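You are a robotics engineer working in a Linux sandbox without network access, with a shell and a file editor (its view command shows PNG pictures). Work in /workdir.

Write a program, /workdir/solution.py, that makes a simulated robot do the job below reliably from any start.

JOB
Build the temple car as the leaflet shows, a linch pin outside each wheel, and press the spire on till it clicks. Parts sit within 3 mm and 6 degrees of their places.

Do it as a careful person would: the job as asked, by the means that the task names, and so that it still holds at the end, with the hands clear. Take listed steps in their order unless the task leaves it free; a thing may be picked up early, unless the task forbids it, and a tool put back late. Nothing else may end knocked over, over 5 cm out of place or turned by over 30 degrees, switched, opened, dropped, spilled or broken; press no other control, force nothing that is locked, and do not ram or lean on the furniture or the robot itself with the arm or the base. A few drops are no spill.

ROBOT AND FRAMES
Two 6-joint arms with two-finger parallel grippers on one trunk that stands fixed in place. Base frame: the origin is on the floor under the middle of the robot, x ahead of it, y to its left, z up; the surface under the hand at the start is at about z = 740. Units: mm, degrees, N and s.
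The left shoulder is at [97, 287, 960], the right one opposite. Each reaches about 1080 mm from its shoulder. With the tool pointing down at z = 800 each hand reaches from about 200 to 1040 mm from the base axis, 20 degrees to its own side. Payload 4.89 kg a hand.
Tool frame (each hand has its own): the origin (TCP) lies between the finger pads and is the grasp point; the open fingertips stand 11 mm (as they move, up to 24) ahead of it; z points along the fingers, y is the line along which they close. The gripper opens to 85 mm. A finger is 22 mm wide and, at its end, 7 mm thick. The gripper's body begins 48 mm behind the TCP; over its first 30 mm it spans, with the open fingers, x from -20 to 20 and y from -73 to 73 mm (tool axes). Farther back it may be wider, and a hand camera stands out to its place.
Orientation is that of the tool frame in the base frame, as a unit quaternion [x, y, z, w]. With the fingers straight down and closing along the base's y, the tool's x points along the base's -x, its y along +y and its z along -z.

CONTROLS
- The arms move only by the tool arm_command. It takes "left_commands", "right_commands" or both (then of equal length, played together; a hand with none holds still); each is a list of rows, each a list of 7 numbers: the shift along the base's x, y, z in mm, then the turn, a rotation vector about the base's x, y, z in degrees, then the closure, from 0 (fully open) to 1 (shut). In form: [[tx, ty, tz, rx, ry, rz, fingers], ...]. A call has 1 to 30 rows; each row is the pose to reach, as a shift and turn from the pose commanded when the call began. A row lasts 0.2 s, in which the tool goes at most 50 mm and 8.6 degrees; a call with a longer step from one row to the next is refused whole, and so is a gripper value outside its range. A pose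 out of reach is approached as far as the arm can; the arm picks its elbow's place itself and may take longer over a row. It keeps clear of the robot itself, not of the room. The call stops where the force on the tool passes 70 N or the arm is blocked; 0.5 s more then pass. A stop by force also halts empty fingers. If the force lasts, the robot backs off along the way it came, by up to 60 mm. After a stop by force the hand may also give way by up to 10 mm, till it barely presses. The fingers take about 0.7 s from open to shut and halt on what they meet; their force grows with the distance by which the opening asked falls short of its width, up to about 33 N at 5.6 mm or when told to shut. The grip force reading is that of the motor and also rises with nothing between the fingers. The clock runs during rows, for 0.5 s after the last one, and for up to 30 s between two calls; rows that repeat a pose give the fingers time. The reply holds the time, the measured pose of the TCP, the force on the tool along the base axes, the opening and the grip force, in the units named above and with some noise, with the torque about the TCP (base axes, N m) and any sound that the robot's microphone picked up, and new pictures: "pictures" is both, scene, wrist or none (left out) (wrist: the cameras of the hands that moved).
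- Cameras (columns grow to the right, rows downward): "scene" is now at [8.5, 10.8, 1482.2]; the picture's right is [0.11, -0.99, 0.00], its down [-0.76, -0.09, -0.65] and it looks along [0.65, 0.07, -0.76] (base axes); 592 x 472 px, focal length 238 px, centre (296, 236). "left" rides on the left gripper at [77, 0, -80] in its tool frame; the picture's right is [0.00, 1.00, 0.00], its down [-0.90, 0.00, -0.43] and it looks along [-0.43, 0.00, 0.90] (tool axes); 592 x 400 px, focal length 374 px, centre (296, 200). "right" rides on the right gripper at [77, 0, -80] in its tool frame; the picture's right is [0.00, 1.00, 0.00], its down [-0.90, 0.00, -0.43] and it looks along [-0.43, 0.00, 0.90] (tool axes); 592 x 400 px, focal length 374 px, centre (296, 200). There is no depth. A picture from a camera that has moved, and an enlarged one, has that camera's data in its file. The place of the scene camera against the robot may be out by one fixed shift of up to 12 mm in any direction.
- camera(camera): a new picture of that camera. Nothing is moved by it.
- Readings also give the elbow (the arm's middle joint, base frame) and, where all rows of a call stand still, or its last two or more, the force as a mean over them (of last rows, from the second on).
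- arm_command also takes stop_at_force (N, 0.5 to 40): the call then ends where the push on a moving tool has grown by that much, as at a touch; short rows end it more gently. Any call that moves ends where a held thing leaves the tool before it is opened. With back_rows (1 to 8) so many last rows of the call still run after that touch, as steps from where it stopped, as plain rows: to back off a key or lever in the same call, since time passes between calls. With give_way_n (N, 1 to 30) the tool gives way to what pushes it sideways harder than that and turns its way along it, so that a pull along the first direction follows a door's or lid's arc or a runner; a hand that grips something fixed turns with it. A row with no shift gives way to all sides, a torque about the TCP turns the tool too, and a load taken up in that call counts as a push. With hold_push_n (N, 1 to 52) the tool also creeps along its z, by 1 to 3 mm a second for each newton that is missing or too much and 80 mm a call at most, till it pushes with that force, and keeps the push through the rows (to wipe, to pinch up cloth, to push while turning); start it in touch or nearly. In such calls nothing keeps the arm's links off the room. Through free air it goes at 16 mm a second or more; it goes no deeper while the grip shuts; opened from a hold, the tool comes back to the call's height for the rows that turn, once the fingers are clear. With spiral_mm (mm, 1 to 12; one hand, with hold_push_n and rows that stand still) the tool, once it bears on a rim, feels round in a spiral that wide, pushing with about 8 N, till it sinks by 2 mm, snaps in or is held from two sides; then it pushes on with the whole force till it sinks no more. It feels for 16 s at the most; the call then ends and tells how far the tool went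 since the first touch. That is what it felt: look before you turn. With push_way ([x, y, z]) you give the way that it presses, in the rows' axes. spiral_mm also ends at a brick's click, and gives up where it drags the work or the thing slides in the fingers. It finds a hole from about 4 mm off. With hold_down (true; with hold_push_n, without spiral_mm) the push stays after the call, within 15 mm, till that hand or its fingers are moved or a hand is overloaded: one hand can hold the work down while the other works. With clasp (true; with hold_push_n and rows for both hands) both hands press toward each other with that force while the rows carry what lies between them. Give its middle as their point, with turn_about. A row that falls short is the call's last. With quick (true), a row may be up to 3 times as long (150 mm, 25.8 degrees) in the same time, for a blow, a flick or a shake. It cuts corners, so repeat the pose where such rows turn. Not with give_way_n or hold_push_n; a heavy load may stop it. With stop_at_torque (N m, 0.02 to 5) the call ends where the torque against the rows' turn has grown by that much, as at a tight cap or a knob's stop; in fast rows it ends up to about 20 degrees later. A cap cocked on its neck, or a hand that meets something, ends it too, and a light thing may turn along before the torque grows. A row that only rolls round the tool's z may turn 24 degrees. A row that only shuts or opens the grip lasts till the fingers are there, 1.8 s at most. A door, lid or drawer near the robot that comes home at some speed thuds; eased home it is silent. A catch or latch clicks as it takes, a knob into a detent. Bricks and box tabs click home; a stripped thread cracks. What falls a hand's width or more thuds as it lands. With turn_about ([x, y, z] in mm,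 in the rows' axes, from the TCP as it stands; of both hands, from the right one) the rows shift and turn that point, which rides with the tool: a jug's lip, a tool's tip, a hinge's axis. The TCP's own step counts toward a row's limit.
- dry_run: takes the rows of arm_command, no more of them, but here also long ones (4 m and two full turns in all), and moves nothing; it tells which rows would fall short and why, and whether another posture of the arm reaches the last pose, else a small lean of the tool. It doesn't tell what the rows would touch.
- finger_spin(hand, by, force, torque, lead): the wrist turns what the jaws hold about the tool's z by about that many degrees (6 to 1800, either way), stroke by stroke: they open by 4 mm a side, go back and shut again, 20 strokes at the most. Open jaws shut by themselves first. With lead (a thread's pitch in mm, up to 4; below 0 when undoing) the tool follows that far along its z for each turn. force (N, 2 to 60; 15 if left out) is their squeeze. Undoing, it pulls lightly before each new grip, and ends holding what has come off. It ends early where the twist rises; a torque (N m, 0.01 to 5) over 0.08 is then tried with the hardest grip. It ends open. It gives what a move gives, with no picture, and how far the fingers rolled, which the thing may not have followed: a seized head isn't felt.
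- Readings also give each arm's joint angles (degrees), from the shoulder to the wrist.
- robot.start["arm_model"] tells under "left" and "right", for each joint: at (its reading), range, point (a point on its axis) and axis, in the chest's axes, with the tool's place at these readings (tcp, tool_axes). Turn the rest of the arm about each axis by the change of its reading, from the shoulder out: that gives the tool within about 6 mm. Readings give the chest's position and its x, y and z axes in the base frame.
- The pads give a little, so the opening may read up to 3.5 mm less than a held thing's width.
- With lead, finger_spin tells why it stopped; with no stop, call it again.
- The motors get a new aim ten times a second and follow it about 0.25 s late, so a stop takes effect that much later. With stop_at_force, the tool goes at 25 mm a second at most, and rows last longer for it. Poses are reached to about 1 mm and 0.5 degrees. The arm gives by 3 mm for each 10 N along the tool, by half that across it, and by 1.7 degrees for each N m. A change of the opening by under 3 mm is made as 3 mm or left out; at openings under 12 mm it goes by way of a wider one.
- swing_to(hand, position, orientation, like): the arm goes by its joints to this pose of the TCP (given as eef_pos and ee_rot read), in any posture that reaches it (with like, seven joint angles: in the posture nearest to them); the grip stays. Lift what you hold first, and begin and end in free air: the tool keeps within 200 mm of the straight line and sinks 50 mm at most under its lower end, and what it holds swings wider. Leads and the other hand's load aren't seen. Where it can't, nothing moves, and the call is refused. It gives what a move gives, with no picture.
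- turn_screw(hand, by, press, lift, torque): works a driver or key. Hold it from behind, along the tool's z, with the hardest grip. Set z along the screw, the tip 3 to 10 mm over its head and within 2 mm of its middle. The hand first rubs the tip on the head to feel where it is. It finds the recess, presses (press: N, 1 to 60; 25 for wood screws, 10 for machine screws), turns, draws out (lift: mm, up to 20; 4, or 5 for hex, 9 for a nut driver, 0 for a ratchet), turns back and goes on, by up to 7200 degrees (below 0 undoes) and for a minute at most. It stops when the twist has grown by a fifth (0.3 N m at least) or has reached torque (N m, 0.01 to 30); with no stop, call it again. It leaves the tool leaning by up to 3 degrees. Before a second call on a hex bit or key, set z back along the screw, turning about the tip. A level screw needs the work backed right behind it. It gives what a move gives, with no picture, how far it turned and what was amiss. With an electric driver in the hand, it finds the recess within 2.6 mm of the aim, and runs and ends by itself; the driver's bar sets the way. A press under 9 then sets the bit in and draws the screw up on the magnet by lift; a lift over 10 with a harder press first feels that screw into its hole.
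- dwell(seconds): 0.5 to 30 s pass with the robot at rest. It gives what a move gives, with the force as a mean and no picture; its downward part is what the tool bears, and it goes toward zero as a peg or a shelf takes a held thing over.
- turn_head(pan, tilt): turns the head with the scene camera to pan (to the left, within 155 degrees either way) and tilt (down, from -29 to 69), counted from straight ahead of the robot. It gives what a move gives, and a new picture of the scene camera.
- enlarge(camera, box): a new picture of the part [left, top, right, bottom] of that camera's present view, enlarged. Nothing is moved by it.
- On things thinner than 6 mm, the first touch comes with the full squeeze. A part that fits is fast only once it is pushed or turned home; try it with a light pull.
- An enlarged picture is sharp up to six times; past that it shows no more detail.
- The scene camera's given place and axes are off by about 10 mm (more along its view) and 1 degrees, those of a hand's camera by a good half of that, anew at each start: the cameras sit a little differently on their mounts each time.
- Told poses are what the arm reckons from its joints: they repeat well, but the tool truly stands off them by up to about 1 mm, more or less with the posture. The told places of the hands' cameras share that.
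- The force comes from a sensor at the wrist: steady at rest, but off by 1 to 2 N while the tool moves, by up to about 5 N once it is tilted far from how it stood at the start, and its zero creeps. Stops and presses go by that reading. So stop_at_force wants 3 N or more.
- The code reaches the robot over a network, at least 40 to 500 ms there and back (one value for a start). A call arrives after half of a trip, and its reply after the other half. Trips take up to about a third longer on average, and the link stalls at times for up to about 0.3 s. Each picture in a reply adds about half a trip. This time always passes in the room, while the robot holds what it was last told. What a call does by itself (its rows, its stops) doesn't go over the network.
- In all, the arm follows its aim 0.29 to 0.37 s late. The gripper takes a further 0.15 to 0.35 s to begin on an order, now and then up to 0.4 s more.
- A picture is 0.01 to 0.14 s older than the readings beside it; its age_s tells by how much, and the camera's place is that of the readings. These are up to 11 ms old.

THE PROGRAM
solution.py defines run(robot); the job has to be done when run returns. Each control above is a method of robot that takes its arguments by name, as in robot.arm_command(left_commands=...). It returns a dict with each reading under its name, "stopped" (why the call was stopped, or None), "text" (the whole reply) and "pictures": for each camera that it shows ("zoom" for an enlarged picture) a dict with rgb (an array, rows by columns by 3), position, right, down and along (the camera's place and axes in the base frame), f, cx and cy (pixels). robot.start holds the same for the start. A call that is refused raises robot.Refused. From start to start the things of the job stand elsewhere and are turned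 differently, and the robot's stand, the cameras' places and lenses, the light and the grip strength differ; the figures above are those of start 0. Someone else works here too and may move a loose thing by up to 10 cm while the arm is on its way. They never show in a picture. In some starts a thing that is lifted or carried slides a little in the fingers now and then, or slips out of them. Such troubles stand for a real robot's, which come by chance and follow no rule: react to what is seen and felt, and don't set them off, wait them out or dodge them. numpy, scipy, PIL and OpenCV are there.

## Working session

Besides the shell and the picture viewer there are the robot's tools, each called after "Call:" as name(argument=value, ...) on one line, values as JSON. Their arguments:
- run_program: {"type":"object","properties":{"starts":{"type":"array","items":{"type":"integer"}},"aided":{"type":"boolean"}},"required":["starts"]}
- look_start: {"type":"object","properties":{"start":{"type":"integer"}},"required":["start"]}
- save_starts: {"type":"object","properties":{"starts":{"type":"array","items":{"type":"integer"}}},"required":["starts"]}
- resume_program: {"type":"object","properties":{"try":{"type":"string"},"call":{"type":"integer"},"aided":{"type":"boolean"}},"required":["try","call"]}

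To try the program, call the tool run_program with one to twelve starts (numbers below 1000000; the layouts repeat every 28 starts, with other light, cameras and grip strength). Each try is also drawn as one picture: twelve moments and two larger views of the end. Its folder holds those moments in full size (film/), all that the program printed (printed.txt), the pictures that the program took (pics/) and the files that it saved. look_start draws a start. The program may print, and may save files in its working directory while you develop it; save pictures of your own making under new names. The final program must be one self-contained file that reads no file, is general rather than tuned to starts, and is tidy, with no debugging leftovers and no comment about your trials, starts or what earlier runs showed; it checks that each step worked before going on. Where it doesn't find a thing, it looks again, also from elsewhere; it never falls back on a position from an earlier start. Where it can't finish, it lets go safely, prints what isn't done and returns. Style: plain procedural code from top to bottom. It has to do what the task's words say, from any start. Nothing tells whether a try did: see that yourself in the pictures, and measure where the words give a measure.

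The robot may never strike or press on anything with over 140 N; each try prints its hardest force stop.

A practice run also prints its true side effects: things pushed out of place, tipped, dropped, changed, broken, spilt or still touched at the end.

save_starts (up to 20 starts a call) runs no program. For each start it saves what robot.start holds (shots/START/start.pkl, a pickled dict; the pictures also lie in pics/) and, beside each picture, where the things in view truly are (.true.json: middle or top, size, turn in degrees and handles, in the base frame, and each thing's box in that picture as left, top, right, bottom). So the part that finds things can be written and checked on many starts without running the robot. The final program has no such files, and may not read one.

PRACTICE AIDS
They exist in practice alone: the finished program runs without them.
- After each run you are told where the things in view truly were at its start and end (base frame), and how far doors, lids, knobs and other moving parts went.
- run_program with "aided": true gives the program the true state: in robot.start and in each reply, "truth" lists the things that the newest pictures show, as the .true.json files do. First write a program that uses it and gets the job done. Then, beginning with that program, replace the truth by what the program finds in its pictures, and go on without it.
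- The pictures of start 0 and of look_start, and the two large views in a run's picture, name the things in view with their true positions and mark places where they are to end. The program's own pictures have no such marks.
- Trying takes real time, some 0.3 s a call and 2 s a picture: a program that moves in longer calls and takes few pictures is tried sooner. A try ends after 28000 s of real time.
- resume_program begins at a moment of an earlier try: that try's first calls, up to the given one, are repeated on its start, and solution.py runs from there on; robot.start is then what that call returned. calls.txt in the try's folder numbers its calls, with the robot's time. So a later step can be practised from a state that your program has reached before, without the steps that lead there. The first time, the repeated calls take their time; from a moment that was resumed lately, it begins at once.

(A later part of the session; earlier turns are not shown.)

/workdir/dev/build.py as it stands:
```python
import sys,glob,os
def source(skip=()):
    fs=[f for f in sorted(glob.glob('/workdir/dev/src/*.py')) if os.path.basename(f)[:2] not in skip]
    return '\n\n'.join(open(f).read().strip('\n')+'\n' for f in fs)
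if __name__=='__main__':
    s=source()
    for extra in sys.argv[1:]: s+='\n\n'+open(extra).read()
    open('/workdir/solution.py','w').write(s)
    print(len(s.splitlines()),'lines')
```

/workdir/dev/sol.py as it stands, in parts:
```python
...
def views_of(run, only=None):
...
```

```bash
cd /workdir/dev; cat src/75_site.py; cat sol.py v.py lf.sh x_trace.py x_run.py mkresume.py ed.py
```

```text
# ---------------------------------------------------------------- room for the work around the body

# Half length, half width and lower height of the room, in the body's axes, that the hands need.
WORK_ROOM = [(121, 70, 0), (121, 99, 18), (130, 128, 72), (215, 72, 112)]
HEIGHTS = (0, 14, 18, 22, 39, 72, 112)


def room_points(half_x, half_y):
    return np.stack(np.meshgrid(np.linspace(-half_x, half_x, int(half_x / 3.5)),
                                np.linspace(-half_y, half_y, int(half_y / 3.5)), [0]), -1).reshape(-1, 3)


def site_points():
    """Where nothing may be put down: around the body, and on its way to the site."""
    site = S.body.T if S.site is None else S.site
    return thinned(np.concatenate([apply(between(S.body.T, site, share), room_points(125, 115))
                                   for share in np.linspace(0, 1, 8)]), 10)


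def occupancy(things, height, cell=3.0):
    """A map of the table with one bit for each thing, set where it stands higher than this."""
    bits = np.zeros((int(1800 / cell), int(2400 / cell)), np.int64)

    def cells(points):
        return ((points[:, :2] + (0, 1200)) / cell).astype(int)

    for k, thing in enumerate(things):
        points = cloud([thing])
        taken = cells(points[points[:, 2] > S.table.z + height])
        for step in np.argwhere(np.ones((3, 3))) - 1:
            bits[tuple((taken + step).T)] |= 1 << k
    return lambda points: int(np.bitwise_or.reduce(bits[tuple(cells(points).T)]))


def out_of_reach(T):
    """For the body at this pose: how many places still to be served one hand cannot reach, and how many none can."""
    groups = [[T @ wheel.seat @ shift(0, 0, out) @ inverse(nominal_hold('wheel')) for out in (-10, wheel.stroke + 30)]
              for wheel, pin in zip(S.slots[:4], S.slots[4:]) if not (wheel.part and pin.part)]
    groups = [[shift(P[:3, 3]) @ downward(heading(P[:3, 0])) for P in group] for group in groups]
    groups += [[shift(apply(T, (x, 0, z))) @ downward(180)] for x, z in ((POST, 200), (-POST, 200), (0, 360))]
    able = np.array([[all(reaches(hand, P, 3) for P in group) for hand in HANDS] for group in groups])
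    return (~able.all(1)).sum(), (~able.any(1)).sum()


def car_grips():
    """Where the car can be taken hold of, in the body's axes: by an axle, or by a wheel that has its pin."""
    grips = []
    for ((a, b), wheel, pin), yaw in product(zip(CORNERS, S.slots, S.slots[4:]), (0, 180)):
        if wheel.part and pin.part:
            places = [(shift(a * 63, 0, 0) @ turn('y', a * lean), 57.5, wheel.part) for lean in (0, 20)]
        else:
            places = [(shift(a * (83 if wheel.part else 72), 0, 0), 14, S.body)]
        for P, width, part in places:
            frame = shift(0, b * AXLE_OFFSET, AXLE_HEIGHT) @ P @ downward(yaw) @ shift(0, 0, 8 - fingertip(width))
            grips.append(Bag(frame=frame, width=width, opening=opening_for(width, 13), part=part))
    return grips


def car_grasps(site):
    """Ways to take hold of the car and slide it to the site, the best first."""
    found, pull = [], site[:3, 3] - S.body.T[:3, 3]
    way = [(B, obstacles(B[:3, 3], car_parts())) for B in straight(S.body.T, site, 25)]
    for held, hand in product(car_grips(), HANDS):
        T, blocks = S.body.T @ held.frame, hand_blocks(held.width, held.opening)
        nearby = obstacles(T[:3, 3], [held.part])
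        option = assess(hand, [T, T @ shift(0, 0, -HOVER)], swept(blocks, -HOVER * Z), nearby, 2)
        steps = [assess(hand, [B @ held.frame, T], blocks, around, 4) for B, around in way] if option else [None]
        if all(steps):
            option.in_way = list(dict.fromkeys(option.in_way + [t for step in steps for t in step.in_way]))
            leading = (T[:3, 3] - S.body.T[:3, 3]) @ pull / (85 * np.linalg.norm(pull) + 1)
            option.cost += 10 * len(option.in_way) - leading
            option.grip = held
            if not any(t.stuck for t in option.in_way):
                found.append(option)
    return sorted(found, key=lambda option: option.cost)


def possible_sites():
    """Poses for the body on the table, each with what it costs to get there; the cheapest first."""
    sites = [(0, S.body.T)] + ([] if S.site is None else [(-5, S.site)])
    sites += [(1.5 + np.hypot(x, y) / 150 + abs(yaw) / 30, shift(x, y, 0) @ S.body.T @ turn('z', yaw))
              for x in range(-260, 101, 20) for y in range(-200, 201, 20) for yaw in (0, 12, -12, 24, -24)]
    outline = [(AXLE_END * a, AXLE_OFFSET * b, 0) for a, b in CORNERS] + [(SIDE * a, 81 * b, 0) for a, b in CORNERS]
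    sites = [(cost + 4 * sum(not on_table(apply(T, outline), margin).all() for margin in (25, 50)), T)
             for cost, T in sites if on_table(apply(T, outline), 5).all()]
    return sorted(sites, key=lambda site: site[0])


def choose_site(briefly):
    """Where the body is best built up, or briefly stands clear of stuck parts, with the things in the way; or None."""
    things = [t for t in S.things if t.state in ('loose', 'fixed')][:60]
    stuck = sum(1 << k for k, t in enumerate(things) if t.stuck)
    fixed = sum(1 << k for k, t in enumerate(things) if t.state == 'fixed') | stuck
    maps = {z: occupancy(things, z) for z in HEIGHTS}
    car = apply(inverse(S.body.T), cloud(car_parts()))
    levels = np.digitize(car[:, 2] - 3, HEIGHTS[1:])
    own = [(thinned(car[levels == k] * (1, 1, 0), 4), maps[HEIGHTS[k]]) for k in np.unique(levels)]
    work = [(room_points(x, y), maps[z]) for x, y, z in ([(105, 110, 0)] if briefly else WORK_ROOM)]

    def met(T, rooms):
        bits = 0
        for points, lookup in rooms:
            bits |= lookup(apply(T, points))
        return bits

    def hopeless(bits, cost):
        return bits & fixed or best and cost + bin(bits).count('1') >= best.cost

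    best = None
    for cost, T in possible_sites():
        if hopeless(0, cost):
            break
        bits = met(T, work) & (stuck if briefly else -1)
        if hopeless(bits, cost):
            continue
        one_handed, none = (0, 0) if briefly else out_of_reach(T)
        cost += 1.2 * one_handed + 50 * none
        if hopeless(bits, cost):
            continue
        for B in straight(S.body.T, T, 8)[1:]:
            bits |= met(B, own)
        if hopeless(bits, cost):
            continue
        stay = distance(T, S.body.T) < 6 and turned(T, S.body.T) < 3
        for grasp in [None] if stay else car_grasps(T)[:1]:
            in_way = [t for k, t in enumerate(things) if bits >> k & 1 or grasp and t in grasp.in_way]
            if not hopeless(0, cost + len(in_way)):
                best = Bag(T=T, cost=cost + len(in_way), in_way=in_way, grasp=grasp, brief=briefly)
    return best


def slide_body(option, site):
    """Takes hold of the car and slides it over the table to the site."""
    hand, held = option.hand, option.grip
    sight_body(hand)
    T = S.body.T @ held.frame
    if distance(T, option.T) > 8:
        return
    travel(hand, T @ shift(0, 0, -HOVER), held.opening)
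    review(look(hand), T[:3, 3])
    if not [o for o in car_grasps(site) if o.hand == hand and distance(o.T, T) < 1 and not o.in_way]:
        return
    if feel(hand, [T], 5) and distance(tool(hand), T) > 2:
        raise Trouble('the fingers met something on the way to the car')
    set_fingers(hand, 0)
    gripped = abs(width_of(hand) + 1 - held.width) < 3.5
    stopped = gripped and feel(hand, [site @ held.frame], 15)
    place_body(levelled(tool(hand) @ inverse(held.frame)))
    set_fingers(hand, held.opening - 2)
    glide(hand, S.aim[hand] @ shift(0, 0, -HOVER), 15, 0)
    S.inspected.discard('pin')
    sight_body(hand)
    TRACE('slid', gripped, stopped, S.body.T[:3, 3] - site[:3, 3], turned(S.body.T, site))
    if stopped or not gripped:
        raise Trouble('the car did not slide to its site')


def prepare_site():
    """Clears the room around the car, sliding it where racks, leaflet, reach or a stuck part leave too little."""
    for _ in range(16):
        site = choose_site(False) or any(t.stuck for t in S.things) and choose_site(True)
        if not site and not S.slots[0].part and not any(t.stuck for t in S.things):
            raise Trouble('there is no room on the table to build the car')
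        TRACE('site', site and (site.T[:3, 3] - S.body.T[:3, 3], turned(site.T, S.body.T), site.cost, site.brief, [t.name for t in site.in_way]))
        S.site = site.T if site and (site.in_way or site.grasp) else None
        if S.site is None:
            for thing in S.things:
                thing.stuck = False
            if not site or not site.brief:
                return
        elif site.in_way:
            move_aside(min(site.in_way, key=lambda t: (t.tries, -middle(t)[2])))
        else:
            slide_body(site.grasp, site.T)
            if distance(S.body.T, site.T) < 20:
                S.site = None
    raise Trouble('the room around the body could not be cleared')
import build, pickle
exec(compile(build.source(),'/workdir/tmp/src_all.py','exec'))
open('/workdir/tmp/src_all.py','w').write(build.source())
from lg import load, sheet
def overlay(view,things,others=(),match=0,scale=1,crop=None):
    im=np.ascontiguousarray(view.rgb.copy()); off=np.zeros(2)
    if crop is not None:
        px=np.concatenate([project(view,apply(t.T,t.shape.skin)) for t in things]); lo=np.maximum(px.min(0)-8,0).astype(int); hi=np.minimum(px.max(0)+8,im.shape[1::-1]).astype(int)
        if (hi-lo).min()>4: im=im[lo[1]:hi[1],lo[0]:hi[0]]; off=lo
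        scale=min(crop[0]/im.shape[1],crop[1]/im.shape[0])
    if scale!=1: im=cv2.resize(im,None,fx=scale,fy=scale,interpolation=cv2.INTER_CUBIC)
    for t in things:
        e=visible_edges(view,t,[o for o in list(things)+list(others) if o is not t])
        if not len(e.points): continue
        px=project(view,apply(t.T,e.points))
        for p in px: cv2.circle(im,tuple(int(v) for v in ((p-off)*scale-0.5)*16),16,(0,255,255),-1,cv2.LINE_AA,4)
        if match:
            q,w=match_edges(view,e,t.T,match)
            for p,k in zip(q,w):
                if k>0.3: cv2.circle(im,tuple(int(v) for v in ((p-off)*scale-0.5)*16),14,(255,0,255),-1,cv2.LINE_AA,4)
    return im
def classimg(view):
    m=colours_of(view); pal=np.array([[255,0,0],[0,200,0],[255,200,0],[0,120,255],[255,255,255]],np.float32)
    k=m[:5].argmax(0); return (pal[k]*m[:5].max(0)[...,None]).astype(np.uint8)
def views_of(run, only=None):
    out=[]; f=open(f'/workdir/runs/{run}/views.pkl','rb')
    while True:
        try: d=pickle.load(f)
        except Exception: break
        if only is not None and len(out) not in only: out.append(None); continue
        v=Bag(**d)
        for M in (v.T,v.told): u,_,w=np.linalg.svd(M[:3,:3]); M[:3,:3]=u@w
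        v.rgb=cv2.imdecode(v.png,1); v.colours=None
        v.fingers=[Bag(shape=finger_shape(round(v.width,1)),T=v.tool)] if v.width is not None else []
        v.things=[Bag(shape=SHAPES[t['name']],share=0,**t) for t in v.things]
        out.append(v)
    return out
def restore(v): S.table=Bag(**v.table); S.things=list(v.things)
def revive(run,i):
    """planner state as at a logged view"""
    v=views_of(run,[i])[i]; restore(v); S.body=named('body','base')[0]; S.slots=leaflet_steps(); S.site=None; S.failed_grasps=[]; S.used_places=[]; S.lost=[]
    S.aim={h:rest_pose(h) for h in HANDS}; S.held={h:None for h in HANDS}; S.opening={h:85.2 for h in HANDS}; S.readings={}
    for h in HANDS: S.readings.update({h+'_eef_pos':S.aim[h][:3,3],h+'_ee_rot':Rotation.from_matrix(S.aim[h][:3,:3]).as_quat(),h+'_grip_width':85.2})
    for t in S.things:
        t.tries=0; t.stuck=False
        if t.state=='mounted': min((s for s in S.slots if s.name==t.name),key=lambda s:distance(s.seat,t.seat)).part=t
    return v
import sys
from sol import *
# v.py run idx[,idx..] [scale] : overlay of the things known at each view
run=sys.argv[1]; idx=[int(i) for i in sys.argv[2].split(',')]; sc=float(sys.argv[3]) if len(sys.argv)>3 else 1
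V=views_of(run,idx); ims=[]
for i in idx:
    v=V[i]; restore(v)
    for t in v.things:
        if t.state=='held' and np.linalg.norm((v.tool@t.hold)[:3,3]-t.T[:3,3])<60: t.T=v.tool@t.hold
    near=[t for t in v.things if t.name!='leaflet' and inside(v,project(v,middle(t)),-150) and (middle(t)-v.T[:3,3])@v.T[:3,2]>30]
    ims.append(overlay(v,near) if '-n' not in sys.argv else v.rgb)
sheet(ims,'/workdir/tmp/v.png',2 if len(ims)<5 else 3,sc,idx)
#!/bin/bash
# filtered log: lf.sh RUN [from clock] [to clock]
grep -v -E -e 'score [0-9]+ for' -e ' -> ' -e confirm -e '^  [a-z]' -e ' cal ' -e ' car (body|canopy) ' -e '== step' -e ' seek ' -e ' leaflet ' -e ' survey' /workdir/runs/$1/log.txt | awk -v a=${2:-0} -v b=${3:-99999} '$1+0>=a && $1+0<=b' | sed -e 's/  */ /g' | cut -c1-${W:-125}
import pickle, time, traceback, sys
np.set_printoptions(precision=2, suppress=True, linewidth=200)
_LOG = open('log.txt', 'w'); _VIEWS = open('views.pkl', 'wb'); _N = [0, 0]; _T0 = time.time()
def TRACE(*a):
    print('%6.1f c%d v%d' % (S.readings.get('clock', 0), _N[1], _N[0] - 1), *[round(x, 2) if isinstance(x, float) else x for x in a], file=_LOG, flush=True)
def KEEP(hand, view):
    d = {k: v for k, v in vars(view).items() if k in ('told', 'T', 'f', 'c', 'balance', 'tool')}
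    d.update(hand=hand, png=cv2.imencode('.webp', np.ascontiguousarray(view.rgb), [cv2.IMWRITE_WEBP_QUALITY, 101])[1], truth=S.readings.get('truth'), clock=S.readings['clock'], width=width_of(hand) if hand in HANDS else None,
             table=vars(S.table).copy(), caller=[f.name for f in traceback.extract_stack()[-6:-1]],
             things=[{k: v for k, v in vars(t).items() if k in ('name', 'T', 'state', 'hold', 'seat')} for t in S.things])
    pickle.dump(d, _VIEWS); _VIEWS.flush(); _N[0] += 1
class _Counted:
    def __init__(self, robot): self.robot = robot; self.start = robot.start; self.Refused = robot.Refused
    def __getattr__(self, name):
        def call(**k):
            _N[1] += 1
            r = getattr(self.robot, name)(**k)
            if r.get('stopped'): TRACE('   stop:', r['stopped'][:100], {h: r[h + '_ft_force'] for h in HANDS if h + '_commands' in k})
            if r.get('heard'): TRACE('   heard:', r['heard'])
            return r
        return call
_run = run
def run(robot):
    try:
        _run(_Counted(robot))
    except Exception:
        TRACE(traceback.format_exc()); print('EXC')
    TRACE('end', time.time() - _T0)
"""mkresume.py RUN:VIEW:STEPS ...: writes x_resume.py, which restores the planner state of a logged view"""
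import sys, pickle, base64
from sol import *
STS=[]
for spec in sys.argv[1:]:
    run,k,steps=spec.split(':'); k=int(k)
    ds=[]; f=open(f'/workdir/runs/{run}/views.pkl','rb')
    for _ in range(k+1): d=pickle.load(f); d['png']=None; ds.append(d)
    last={d['hand']:d for d in ds}
    st=dict(table={a:np.asarray(b).tolist() for a,b in d['table'].items()}, things=[{a:(b.tolist() if hasattr(b,'tolist') else b) for a,b in t.items()} for t in d['things']],
            fix={h:(inverse(last[h]['told'])@last[h]['T']).tolist() for h in HANDS}, balance={h:last[h]['balance'].tolist() for h in HANDS})
    st.update(clock=d['clock'],steps=int(steps)); STS.append(st)
open('x_resume.py','w').write('_STS = '+repr(STS)+'''
_begin = begin
def begin(robot):
    global _ST
    _ST = min(_STS, key=lambda s: abs(s['clock'] - robot.start['clock']))
    robot.start = dict(robot.start); robot.start['pictures'] = {h: robot.camera(camera=h)['pictures'][h] for h in HANDS}
    _begin(robot)
    S.table = Bag(**{a: np.array(b) if isinstance(b, list) else b for a, b in _ST['table'].items()})
    for d in _ST['things']:
        t = new_thing(d['name'], np.array(d['T'])); t.state = d['state']; t.share = 0.8
        if t.state == 'held':
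            S.lost.append(t); continue
        S.things.append(t)
        if t.state == 'mounted':
            t.seat = np.array(d['seat']); s = min((s for s in S.slots if s.name == t.name), key=lambda s: distance(s.seat, t.seat)); s.part, s.seen, s.felt = t, True, True
    S.body = named('body', 'base')[0]; S.ready, S.surveys = True, 1; S.inspected = {'pin'} if S.slots[4].part or S.slots[6].part else set()
    for h in HANDS: S.fix[h], S.balance[h], S.calibrated[h] = np.array(_ST['fix'][h]), np.array(_ST['balance'][h], np.float32), True
_steps = [0]; _next = next_step
def next_step():
    _steps[0] += 1
    return _steps[0] > _ST['steps'] or _next()
''')
import re,sys
def sub(f,a,b,n=1):
    p='/workdir/dev/src/'+f; s=open(p).read()
    assert s.count(a)>=1,(f,a)
    assert n==0 or s.count(a)==n,(f,a,s.count(a))
    open(p,'w').write(s.replace(a,b))
def fn(f,name,new):
    """replace top-level def `name` by text (may hold several defs; '' deletes)"""
    p='/workdir/dev/src/'+f; s=open(p).read()
    m=re.search(r'^def %s\(.*?(?=^\S|\Z)'%name,s,re.S|re.M); 
    m=re.search(r'^def %s\([^\n]*\n(?:(?:[ \t]+[^\n]*)?\n?)*'%name,s,re.M); assert m,name
    s=s[:m.start()]+(new.strip('\n')+'\n\n\n' if new else '')+s[m.end():]
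    open(p,'w').write(s.rstrip('\n')+'\n')
```

```bash
cd /workdir/dev; head -c 9000 ../runs/034_start15/log.txt | cut -c1-200
```

```text
   0.0 c0 v-1 == step wheel
   6.2 c3 v0 leaflet [1018. -111.  740.] -10.5 10.0
   6.2 c3 v0 body 1.0 [800. -93. 779.] score 11206 for 12448 of 13494 share 0.64 201
   6.2 c3 v0 -> body
   6.2 c3 v0 -> None
   6.2 c3 v0 body 1.0 [ 851. -832.  779.] score 1489 for 1460 of 3521 share 0.03 116
   6.2 c3 v0 -> None
   6.2 c3 v0 -> None
   6.2 c3 v0 -> None
   6.2 c3 v0 -> None
   6.2 c3 v0 -> None
   6.2 c3 v0 -> None
   6.2 c3 v0 -> None
   6.2 c3 v0 -> None
   6.2 c3 v0 -> None
   6.2 c3 v0 -> None
   6.2 c3 v0 -> None
   6.2 c3 v0 -> None
   6.2 c3 v0 -> None
   6.2 c3 v0 -> None
   6.2 c3 v0 -> None
   6.2 c3 v0 -> None
   6.2 c3 v0 -> None
   6.2 c3 v0 -> None
   6.2 c3 v0 -> None
   6.2 c3 v0 -> None
   6.2 c3 v0 -> None
   6.2 c3 v0 -> None
  11.7 c5 v1 seek [-25. -15.   0.] 2.0 0.91
  11.7 c5 v1 car body 0.98 666 moved [ 0.2   0.06 -0.77] 0.48
  17.4 c7 v2 cal right [-7.5 12.  -1.8] 0.93
  20.8 c9 v3 cal right [-7.6  4.4 -0.9] 0.97
  24.2 c11 v4 cal right [ 0.1 -0.4 -2.1] 0.99
  27.6 c13 v5 cal right [ 8.1  4.3 -1.7] 0.99
  31.0 c15 v6 cal right [ 7.2 12.7 -1.6] 0.93
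  38.9 c18 v6 deck right False -7.92 [-0.1 -0.5  0.2]
  40.0 c19 v6 fix right [ 6.51  1.19 -2.69] [ 0.08  0.39 -0.04] [775.12 -99.95 741.32] [0.12 0.23 0.07 0.83 0.42]
  49.3 c22 v7 seek [-27.5  60.    0. ] 2.0 0.91
  49.3 c22 v7 car body 0.99 639 moved [1.17 1.24 0.18] 0.32
  55.0 c24 v8 cal left [4.  9.6 1.5] 0.93
  58.4 c26 v9 cal left [5.4 2.9 0.8] 0.99
  61.8 c28 v10 cal left [-0.  -0.1  1.6] 0.99
  65.2 c30 v11 cal left [-6.1  1.9  0.6] 0.93
  68.7 c32 v12 cal left [-6.3  7.7  0.9] 0.94
  72.1 c34 v13 cal left [-2.1 11.7  1. ] 0.96
  76.9 c37 v13    stop: stopped in row 7 (left hand): the force on the tool changed by as much as was asked; the commanded p {'left': [0.3, -0.3, 0.9]}
  79.0 c37 v13 deck left True 0.7 [ 0.3 -0.3  0.9]
  80.1 c38 v13 fix left [5.96 0.33 2.05] [ 0.37  0.04 -0.01] [748.05 -33.24 738.89] [0.53 0.49 0.36 0.2  0.31 0.17]
  99.1 c44 v21 leaflet [ 983. -125.  739.] -9.75 20.1
  99.1 c44 v21 canopy 1.0 [806. 308. 794.] score 9949 for 34999 of 38063 share 0.83 1091
  99.1 c44 v21 canopy -0.4 [830. 311. 764.] score 7462 for 13142 of 42147 share 0.12 616
  99.1 c44 v21 -> canopy
  99.1 c44 v21 green tier 1.0 [ 829. -407.  751.] score 7753 for 18641 of 22944 share 0.72 790
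  99.1 c44 v21 green tier -1.0 [ 829. -407.  751.] score 4939 for 11967 of 23439 share 0.28 359
  99.1 c44 v21 -> green tier
  99.1 c44 v21 pillar rack 1.0 [660. 180. 745.] score 3107 for 5675 of 6797 share 0.91 148
  99.1 c44 v21 pin rack 1.0 [653. 178. 749.] score 2511 for 4320 of 6035 share 0.39 211
  99.1 c44 v21 -> pillar rack
  99.1 c44 v21 red tier 1.0 [648. 264. 751.] score 5113 for 9508 of 10083 share 0.96 430
  99.1 c44 v21 red tier -1.0 [642. 266. 751.] score 3249 for 4557 of 11380 share 0.12 235
  99.1 c44 v21 -> red tier
  99.1 c44 v21 pillar rack 1.0 [ 661. -379.  745.] score 3047 for 5589 of 6694 share 0.77 148
  99.1 c44 v21 pin rack 1.0 [ 653. -380.  749.] score 2576 for 4838 of 5981 share 0.46 213
  99.1 c44 v21 -> pillar rack
  99.1 c44 v21 pin rack 1.0 [ 851. -304.  749.] score 3135 for 11376 of 12744 share 0.8 382
  99.1 c44 v21 pillar rack 1.0 [ 855. -300.  745.] score 3105 for 9009 of 15030 share 0.52 283
  99.1 c44 v21 -> pin rack
  99.1 c44 v21 pillar rack 1.0 [854.  99. 745.] score 3067 for 8891 of 13179 share 0.49 270
  99.1 c44 v21 pin rack 1.0 [850. 105. 749.] score 3002 for 9838 of 11471 share 0.7 339
  99.1 c44 v21 -> pin rack
  99.1 c44 v21 wheel 0.0 [ 655. -469.  768.] score 2158 for 3132 of 4244 share 0.8 355
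  99.1 c44 v21 urn 0.2 [ 657. -470.  755.] score 1271 for 1367 of 3065 share 0.36 129
  99.1 c44 v21 -> wheel
  99.1 c44 v21 wheel 0.0 [638. -23. 768.] score 1809 for 2842 of 4281 share 0.72 377
  99.1 c44 v21 urn 0.2 [639. -22. 755.] score 1138 for 1056 of 3102 share 0.4 129
  99.1 c44 v21 spire 0.1 [639. -21. 752.] score 1017 for 1090 of 2097 share 0.28 145
  99.1 c44 v21 -> wheel
  99.1 c44 v21 wheel 0.0 [883.  53. 768.] score 1520 for 6155 of 9275 share 0.71 736
  99.1 c44 v21 -> wheel
  99.1 c44 v21 wheel 0.0 [ 634. -140.  768.] score 1684 for 2842 of 3754 share 0.72 322
  99.1 c44 v21 -> wheel
  99.1 c44 v21 yellow tier 1.0 [ 674. -579.  751.] score 2136 for 2525 of 2984 share 0.86 214
  99.1 c44 v21 yellow tier -1.0 [ 674. -580.  751.] score 1670 for 1582 of 2574 share 0.31 116
  99.1 c44 v21 urn 0.2 [ 675. -576.  755.] score 1112 for 1100 of 1160 share 0.64 44
  99.1 c44 v21 -> yellow tier
  99.1 c44 v21 wheel rack 1.0 [736.  99. 743.] score 1296 for 1764 of 2978 share 0.59 188
  99.1 c44 v21 -> wheel rack
  99.1 c44 v21 wheel rack 1.0 [637.  99. 743.] score 1483 for 1837 of 2594 share 0.76 170
  99.1 c44 v21 -> wheel rack
  99.1 c44 v21 spire 0.1 [ 895. -242.  752.] score 1274 for 4499 of 5581 share 0.62 335
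  99.1 c44 v21 urn 0.2 [ 908. -255.  755.] score 1169 for 1703 of 7938 share 0.21 247
  99.1 c44 v21 spire 1.0 [ 907. -243.  762.] score 759 for 3096 of 4983 share 0.4 210
  99.1 c44 v21 -> spire
  99.1 c44 v21 wheel rack 1.0 [ 637. -299.  743.] score 1130 for 1520 of 2462 share 0.62 168
  99.1 c44 v21 -> wheel rack
  99.1 c44 v21 urn 1.0 [ 898. -137.  764.] score 1003 for 2721 of 3397 share 0.88 128
  99.1 c44 v21 urn 0.2 [ 900. -139.  755.] score 985 for 1646 of 4041 share 0.23 179
  99.1 c44 v21 spire 0.1 [ 897. -137.  752.] score 829 for 1475 of 2748 share 0.23 190
  99.1 c44 v21 spire 1.0 [ 904. -146.  762.] score 768 for 1315 of 2331 share 0.28 121
  99.1 c44 v21 -> urn
  99.1 c44 v21 wheel rack 1.0 [ 735. -299.  743.] score 1149 for 1718 of 2732 share 0.59 171
  99.1 c44 v21 -> wheel rack
  99.1 c44 v21 pillar 1.0 [630. 179. 786.] score 445 for 619 of 1033 share 0.84 251
  99.1 c44 v21 -> pillar
  99.1 c44 v21 pillar 1.0 [690. 179. 786.] score 393 for 543 of 973 share 0.84 262
  99.1 c44 v21 -> pillar
  99.1 c44 v21 pillar 1.0 [ 630. -379.  786.] score 288 for 484 of 962 share 0.6 258
  99.1 c44 v21 -> pillar
  99.1 c44 v21 pillar 1.0 [ 690. -379.  786.] score 309 for 429 of 911 share 0.59 260
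  99.1 c44 v21 -> pillar
  99.1 c44 v21 pin 0.0 [ 848. -497.  745.] score 398 for 768 of 1121 share 0.82 272
  99.1 c44 v21 -> pin
  99.1 c44 v21 pin 0.0 [ 710. -255.  745.] score 364 for 770 of 1133 share 0.79 217
  99.1 c44 v21 -> pin
  99.1 c44 v21 pin 0.0 [970. 136. 745.] score 336 for 645 of 860 share 0.83 232
  99.1 c44 v21 -> pin
  99.1 c44 v21 pin 0.0 [763.  91. 745.] score 181 for 417 of 1096 share 0.63 247
  99.1 c44 v21 -> pin
  99.1 c44 v21 pin -1.0 [866. 109. 756.] score 47 for -44 of 261 share 0.16 115
  99.1 c44 v21 pin 0.0 [870.  91. 745.] score 44 for -38 of 380 share 0.26 69
  99.1 c44 v21 -> None
  99.1 c44 v21 pin 0.0 [ 673. -471.  745.] score 19 for 12 of 80 share 0.17 54
  99.1 c44 v21 -> None
  99.1 c44 v21 survey 
  leaflet [1061. -139.  869.] tilt 31 0.00 
  body [748. -33. 778.] tilt 0 0.64 
  canopy [806. 308. 794.] tilt 0 0.83 
  green tier [ 829. -407.  751.] tilt 0 0.72 
  pillar rack [660. 180. 745.] tilt 0 0.91 
  red tier [648. 264. 751.] tilt 0 0.96 
  pillar rack [ 661. -379.  745.] tilt 0 0.77 
  pin rack [ 851. -304.  749.] tilt 0 0.80 
  pin rack [850. 105. 749.] tilt 0 0.70 
  wheel [ 655. -469.  768.] tilt 90 0.80 
  wheel [638. -23. 768.] tilt 90 0.72 
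  wheel [883.  53. 768.] tilt 90 0.71 
  wheel [ 634. -140.  768.] tilt 90 0.72 
  yellow tier [ 674. -579.  751.] tilt 0 0.86 
  wheel rack [736.  99. 743.] tilt 0 0.59 
  wheel rack [637.  99. 743.] tilt 0 0.76 
  spire [ 895. -242.  752.] tilt 85 0.62 
  wheel rack [ 637. -299.  743.] tilt 0 0.62 
  urn [ 898. -137.  764.] tilt 0 0.88 
  wheel rack [ 735. -299.  743.] tilt 0 0.59 
  pillar [630. 179. 786.] tilt 0 0.84 
  pillar [690. 179. 786.] tilt 0 0.84 
  pillar [ 630. -379.  786.] tilt 0 0.60 
  pillar [ 690. -379.  786.] tilt 0 0.59 
  pin [ 848. -497.  745.] tilt 90 0.82 
  pin [ 710. -255.  745.] tilt 90 0.79 
  pin [970. 136. 745.] tilt 90 0.83 
  pin [763.  91. 745.] tilt 90 0.63
  99.1 c44 v21 site (array([-20., -20.,   0.]), 0.0, np.float64(4.888561808316412), False, ['wheel', 'wheel'])
  99.1 c44 v21 move aside wheel [638. -23. 768.] 2
 127.2 c47 v22 pick left wheel [637.9 -23.4 767.9] spare gap 14.87 open 23 yaw 156.49 slant 12.0
 139.1 c52 v23 load left left wheel share 0.89 79 moved [0.27 0.16 0.31] [ 0.37 -0.06 -0.75] w 12.1
 139.1 c52 v23 put down wheel [910.   200.   767.91]
 144.6 c54 v24 load left left wheel share 0.91 97 moved [-0.14 -0.05  0.58] [ 0.07 -0.02  0.09] w 12.1
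 152.5 c59 v25 site (array([-20., -20.,   0.]), 0.0, np.float64(-2.8), False, ['wheel'])
 152.5 c59 v25 move aside wheel [ 634. -140.  768.] 2
 162.1 c62 v26 pick right wheel [ 634.1 -140.   767.9] spare gap 40.0 open 23 yaw -134.37 slant 0.0
 170.9 c66 v27 load right right wheel share 0.8 74 moved [ 0.16  0.16 -2.03] [-0.19  0.02 -0.14] w 12.1
 170.9 c66 v27 put down wheel [ 760.  -520.   767.9]
 176.3 c68 v28 load right right wheel share 0.82 74 moved [-0.68  0.01  1.71] [-0.26  0.02 -0.24] w 12.1
 179.1 c70 v28    stop: stopped in row 4 (r
```

```bash
cd /workdir/dev; grep -E "wheel stage|insert wheel|mount (left|right) wheel|load .* wheel|TROUBLE" ../runs/034_start15/log.txt | sed -e 's/  */ /g' | cut -c1-150 | sed -n 5,50p; echo; grep -h -E " deck " ../runs/03[012]_*/log.txt | awk '{print $5,$6,$7}' | tr '\n' ';' | cut -c1-1500; echo;  grep -h -E " fix " ../runs/03[012]_*/log.txt | sed -e 's/.*fix \(left\|right\) \[[^]]*\] \[[^]]*\] \[\([^]]*\)\].*/\1 \2/' | awk '{printf "%s %s; ", substr($1,1,1), $4}'
```

```text
 231.8 c92 v34 load right right wheel share 0.86 312 moved [ 0.64 -0.15 -2.22] [ 0. -0.03 0.06] w 56.9
 236.8 c94 v35 mount right wheel 2 gap 2.05 yaw -87.68
 241.7 c96 v36 load right right wheel share 0.84 312 moved [ 0.03 -0.02 -0.01] [-0. 0.1 0.09] w 56.9
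 244.1 c97 v36 wheel stage True [-0.8 0.08 -0.4 ]
 244.1 c97 v36 insert wheel (0, 0) out 38.76 at [0.37 0.74] F [-0.1 0.4 -0.8]
 250.8 c100 v37 mount right wheel 2 gap 2.08 yaw -88.4
 255.7 c102 v38 load right right wheel share 0.82 307 moved [ 0.07 0.01 -0.08] [-0. -0.75 -0.07] w 56.9
 258.0 c103 v38 wheel stage True [-0.3 -0.41 -0.29]
 258.0 c103 v38 insert wheel (0, 0) out 40.44 at [-0.11 0.05] F [ 0.4 0.3 -0.3]
 264.5 c106 v39 mount right wheel 2 gap 1.17 yaw -89.02
 269.5 c108 v40 load right right wheel share 0.8 307 moved [ 0.03 0. -0.02] [ 0. -0.55 -0.01] w 56.9
 272.8 c110 v41 load right right wheel share 0.84 305 moved [-0.05 0.01 0.01] [ 0. -0.13 -0.07] w 56.9
 296.1 c121 v44 load right right wheel share 0.88 312 moved [ 0.83 -0.13 -2.2 ] [-0. 0.2 -0.03] w 56.9
 301.2 c123 v45 mount right wheel 2 gap 2.14 yaw -89.12
 305.2 c125 v46 load right right wheel share 0.78 312 moved [ 0.08 -0.02 -0.08] [-0. 0.01 0.1 ] w 56.9
 307.4 c126 v46 wheel stage True [-0.7 -0.2 -0.2]
 307.4 c126 v46 insert wheel (0, 0) out 40.58 at [-0.35 0.12] F [ 0.2 0.2 -0.7]
 312.5 c129 v47 mount right wheel 2 gap 2.06 yaw -89.47
 316.5 c131 v48 load right right wheel share 0.77 309 moved [ 0.04 -0. -0. ] [-0. -0.32 -0.05] w 56.9
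 318.7 c132 v48 wheel stage True [-0.3 -0.4 0.1]
 318.7 c132 v48 insert wheel (0, 0) out 41.03 at [-0.7 0.18] F [ 0.4 -0.1 -0.3]
 323.8 c135 v49 mount right wheel 2 gap 1.88 yaw -90.04
 327.7 c137 v50 load right right wheel share 0.77 307 moved [ 0.06 -0.01 -0.09] [-0. -0.41 0.05] w 56.9
 330.0 c138 v50 wheel stage True [-0.5 -0.2 -0. ]
 330.0 c138 v50 insert wheel (1.2, 0) out 39.02 at [ 1.58 -0.71] F [ 0.2 0. -0.5]
 335.6 c141 v51 mount right wheel 2 gap 1.31 yaw -90.0
 339.6 c143 v52 load right right wheel share 0.79 308 moved [-0. 0.01 0.03] [ 0. -0.11 -0.06] w 56.9
 341.8 c144 v52 wheel stage True [ 0.2 -0.1 -0.2]
 341.8 c144 v52 insert wheel (-1.2, 0) out 41.27 at [-1.08 0.1 ] F [0.1 0.2 0.2]
 343.3 c145 v52 TROUBLE the wheel does not go into its place 
 350.9 c148 v53 load right right wheel share 0.84 308 moved [ 0.01 0.03 -0.07] [-0. -0.47 -0.06] w 56.9
 377.9 c161 v57 load right right wheel share 0.87 309 moved [ 1.17 -0.13 -1.61] [-0. 0.08 -0.11] w 56.9
 381.2 c163 v58 mount right wheel 2 gap 2.32 yaw -91.14
 386.1 c165 v59 load right right wheel share 0.78 309 moved [ 0.14 -0.02 -0.12] [0. 0.06 0.06] w 56.9
 388.4 c166 v59 wheel stage True [-0.7 0.1 -0.1]
 388.4 c166 v59 insert wheel (0, 0) out 39.55 at [-0.62 0.41] F [-0.1 0.1 -0.7]
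 395.1 c169 v60 mount right wheel 2 gap 2.25 yaw -91.48
 400.0 c171 v61 load right right wheel share 0.83 309 moved [ 0.01 -0. -0.03] [-0. -0.4 0.02] w 56.9
 402.3 c172 v61 wheel stage True [-0.1 -0.09 -0.6 ]
 402.3 c172 v61 insert wheel (0, 0) out 39.97 at [0.4 0.46] F [ 0.1 0.6 -0.1]
 408.8 c175 v62 mount right wheel 2 gap 1.96 yaw -92.2
 413.8 c177 v63 load right right wheel share 0.85 310 moved [ 0.05 0. -0.07] [-0. -0.43 -0.04] w 56.9
 416.5 c178 v63 wheel stage True [0.8 0.2 0.11]
 416.5 c178 v63 insert wheel (1.2, 0) out 32.06 at [ 1.47 -0.22] F [-0.2 -0.1 0.8]
 423.1 c181 v64 mount right wheel 2 gap 1.54 yaw -92.45
 428.0 c183 v65 load right right wheel share 0.82 309 moved [-0. -0. -0.] [-0. -0.16 0.02] w 56.9

left True -1.15;right False -7.58;right True 0.33;left True 0.3;left True 0.14;right True -0.31;left True -0.11;right True 0.83;left True -0.47;right True 0.24;right True 0.09;left True 0.13;right True 0.86;left True 0.5;right True -0.27;left True 0.41;right True 0.1;left True 1.1;left True 0.23;right True 0.32;right True -0.78;left True -0.52;right True 0.27;left True 0.41;right True -0.2;left True -0.14;right True -0.22;left True 0.15;right True -0.42;left True 1.13;right True -0.44;left True 0.34;left True -0.39;right True -0.3;left True -1.2;right True 0.13;left True 0.45;right True 0.64;left True -0.55;right True -0.37;left True 0.28;right True -0.33;right True -0.49;left True 0.9;right True 1.45;left True 0.75;right True -0.34;left True -0.23;left True -0.77;right True -0.34;right True -0.28;left True 0.72;right True 0.65;left True 1.15;right True -0.17;left True 1.35;right True -0.01;left True 1.34;right False -8.32;left True 0.52;right True 0.14;left True 0.86;right True -0.25;left True -0.32;left True -0.89;right True 0.32;left False -8.14;right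 True 1.06;right True 0.49;left True 1.28;right True -0.68;left True 0.99;

l 739.61; r 739.88; r 739.8; l 740.3; l 739.9; r 740.; l 740.; r 740.19; l 740.; r 739.4; r 739.7; l 739.9; r 739.89; l 740.09; r 740.; l 739.7; r 739.2; l 739.89; l 739.7; r 739.6; r 740.3; l 739.4; r 739.9; l 739.7; r 740.; l 739.6; r 739.8; l 740.2; r 739.7; l 739.99; r 740.4; l 740.3; l 739.8; r 740.4; l 739.41; r 740.3; l 739.4; r 739.99; l 740.; r 740.; l 739.5; r 740.3; r 739.8; l 739.89; r 739.69; l 739.48; r 740.6; l 739.7; l 740.01; r 740.1; r 739.9; l 740.1; r 739.59; l 739.69; r 740.1; l 740.09; r 739.9; l 740.19; r 740.02; l 739.59; r 740.; l 738.89; r 739.8; l 739.8; l 740.21; r 740.4; l 740.94; r 739.6; r 739.39; l 738.77; r 739.5; l 739.99; 
```

```bash
cd /workdir/dev; grep -h -E "wheel stage" ../runs/03[012]_*/log.txt | sed -e 's/  */ /g' | sed -e 's/.*stage //' | tr -d '[]' | awk '{n++; if ($1=="True") t++; if ($4>1.6) z++; } END {print n,t,z}'; grep -H -E "wheel stage" ../runs/03[012]_*/log.txt | sed -e 's/  */ /g' | tr -d '[]' | awk '{if ($(NF)>1.0 || $(NF-3)=="True" || $(NF-1)^2+$(NF-2)^2>2) print}' | cut -c9-120; grep -h -E "insert wheel" ../runs/03[012]_*/log.txt | sed -e 's/  */ /g' | awk '{print $9}' | sort -n | tail -12 | tr '\n' ' '
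```

```text
155 9 1
030_start113/log.txt: 296.7 c118 v44 wheel stage False -4. -0.81 0.48
030_start113/log.txt: 312.3 c125 v46 wheel stage True -0.1 0.1 0.1
030_start113/log.txt: 326.9 c131 v48 wheel stage False -0.6 -0.34 1.29
030_start117/log.txt: 240.0 c98 v38 wheel stage False -0.1 0.07 1.1 
030_start117/log.txt: 279.5 c115 v43 wheel stage True  5.4 -1.46 1.64
030_start117/log.txt: 291.4 c121 v45 wheel stage True -1.1 0.29 -0.41
030_start117/log.txt: 303.9 c127 v47 wheel stage True -1.3 0.29 -0.3 
030_start117/log.txt: 709.5 c291 v114 wheel stage False  1.5 -0.79 1.29
030_start96/log.txt: 181.1 c67 v28 wheel stage True -0.2 -0.39 0.13
030_start96/log.txt: 196.7 c73 v30 wheel stage True -1.1 1.07 -0.38
030_start96/log.txt: 212.8 c79 v32 wheel stage False -1. 0.1 1.3
032_start150/log.txt: 394.8 c153 v55 wheel stage False  0.9 -1.28 0.22
032_start169/log.txt: 182.4 c70 v29 wheel stage True -0. -0.62 -0.69
032_start169/log.txt: 197.1 c76 v31 wheel stage True  0.2 -0.4 -0.19
032_start169/log.txt: 211.6 c82 v33 wheel stage True  0.5 0.59 -0.41
032_start175/log.txt: 252.9 c100 v38 wheel stage False 0.1 0.01 1.02
0.74 26.84 27.19 30.41 33.28 36.3 37.49 38.29 38.59 38.71 41.05 54.81 
```

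```bash
cd /workdir/dev; export OMP_NUM_THREADS=1; cat > /tmp/a.py <<'EOF'
from sol import *
import glob,re,os
np.set_printoptions(precision=2,suppress=True,linewidth=200)
v=views_of('032_start169',[29])[29]
print(v.truth[:3]); print(v.caller)
for r in ('030_start96','032_start169','032_start150','030_start117','030_start113'):
    print(r)
    os.system("grep -E ' (deck|fix|seek) ' ../runs/%s/log.txt | head -7 | sed -e 's/  */ /g' | cut -c1-130"%r)
EOF
python3 - < /tmp/a.py
```

```text
 11.8 c5 v1 seek [-20. -10. 0.] 0.0 0.92
 40.3 c18 v6 deck right True -0.78 [-0.6 -0.4 1.5]
 41.6 c19 v6 fix right [ 2.76 -3.31 18.18] [-0.25 -0.19 -0.03] [ 706.78 -108.68 740.3 ] [0.15 0.16 0.07 0.22 0.3 ]
 51.3 c22 v7 seek [-5. 2.5 0. ] 0.0 0.93
 83.3 c37 v13 deck left True -0.52 [0. 0. 0.7]
 84.5 c38 v13 fix left [-1.97 3.04 7.98] [-0.26 0.59 -0.55] [ 706.15 -108.09 739.4 ] [0.35 0.42 0.45 0.58 0.16 0.44]
 132.3 c47 v22 seek [0. 2.5 0. ] 0.0 0.92
 11.5 c5 v1 seek [-15. -2.5 0. ] 0.0 0.94
 43.1 c20 v7 deck left False -8.14 [-0.4 -0.3 0.7]
 44.3 c21 v7 fix left [ 0.96 -3.27 7.28] [ 0.45 -0.83 0.31] [669.04 11.24 740.94] [0.48 0.43 0.21 0.26 0.4 0.14]
 55.8 c25 v8 seek [77.5 40. 0. ] 2.0 0.92
 85.8 c40 v14 deck right True 1.06 [-0.6 -0.6 1.1]
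 87.0 c41 v14 fix right [5.79 7.06 4.06] [0.16 0.47 0.16] [754.78 59.17 739.6 ] [0.22 0.48 0.36 0.35]
 135.0 c50 v23 seek [2.5 2.5 0. ] 2.0 0.89
 12.0 c5 v1 seek [-10. 12.5 0. ] 0.0 0.94
 44.6 c20 v7 deck right True -0.01 [-1.1 -0.5 2.4]
 45.9 c21 v7 fix right [0.72 3.46 4.39] [ 0.51 0.36 -0.2 ] [710.85 -20.93 739.9 ] [0.48 0.21 0.17 0.15 0.15 0.62]
 57.7 c25 v8 seek [ 0. -5. 0.] 2.0 0.88
 89.4 c40 v14 deck left True 1.34 [ 0.2 -0.5 1. ]
 90.7 c41 v14 fix left [ 3.24 -1.2 -1.16] [-0.01 -0.07 0.86] [710.25 -21.07 740.19] [0.75 0.24 0.2 0.39 0.6 0.31]
 151.4 c55 v24 seek [0. 0. 0.] 0.0 0.94
 11.6 c5 v1 seek [-25. 10. 0.] 0.0 0.91
 42.5 c20 v7 deck right True 0.09 [-0.5 -0.1 0.5]
 43.6 c21 v7 fix right [-2.51 -0.73 0.1 ] [ 0.36 -0.21 0.24] [734.24 -24.87 739.7 ] [0.19 0.19 0.12 0.34 0.35 0.11]
 55.2 c25 v8 seek [ 2.5 -2.5 0. ] 0.0 0.94
 85.9 c40 v14 deck left True 0.13 [-0.3 0.3 2.9]
 87.0 c41 v14 fix left [ 0.61 -2.08 6.16] [-0.19 0.29 -0.03] [734.11 -25.16 739.9 ] [0.27 0.4 0.23 0.21 0.26 0.12]
 163.8 c63 v27 seek [-2.5 0. 0. ] 0.0 0.91
 11.4 c5 v1 seek [ 7.5 20. 0. ] 0.0 0.93
 41.7 c20 v7 deck right True 0.33 [ 0.5 -0.2 1.1]
 42.9 c21 v7 fix right [-1.47 0.94 -1.31] [ 0.39 0.28 -0.03] [668.42 11.21 739.8 ] [0.39 0.19 0.21 0.36 0.32 0.2 ]
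 54.1 c25 v8 seek [ 0. -10. 0.] 2.0 0.74
 84.3 c40 v14 deck left True 0.3 [0.5 0. 0.2]
 85.5 c41 v14 fix left [ 9.17 -1.83 -14.25] [-0.11 0.15 0.51] [668.89 10.97 740.3 ] [0.26 0.58 0.11 0.42 0.38 0.19]
 152.4 c58 v25 seek [0. 0. 0.] 0.0 0.68
[{'name': 'car body', 'centre': [695.0, 39.0, 779.0], 'size': [176.0, 162.0, 78.0], 'yaw': -91.0, 'tilt': 0, 'foot_top_z': [740.0, 818.0]}, {'name': 'car wheel', 'centre': [656.0, 377.0, 768.0], 'size': [22.0, 57.0, 57.0], 'yaw': -11.0, 'tilt': 0, 'foot_top_z': [740.0, 797.0]}, {'name': 'linch pin', 'centre': [631.0, -108.0, 746.0], 'size': [12.0, 12.0, 35.0], 'yaw': 111.0, 'tilt': 90, 'foot_top_z': [740.0, 752.0]}]
['next_step', 'mount', 'check_load', 'look', 'hand_view']
030_start96
032_start169
032_start150
030_start117
030_start113
```

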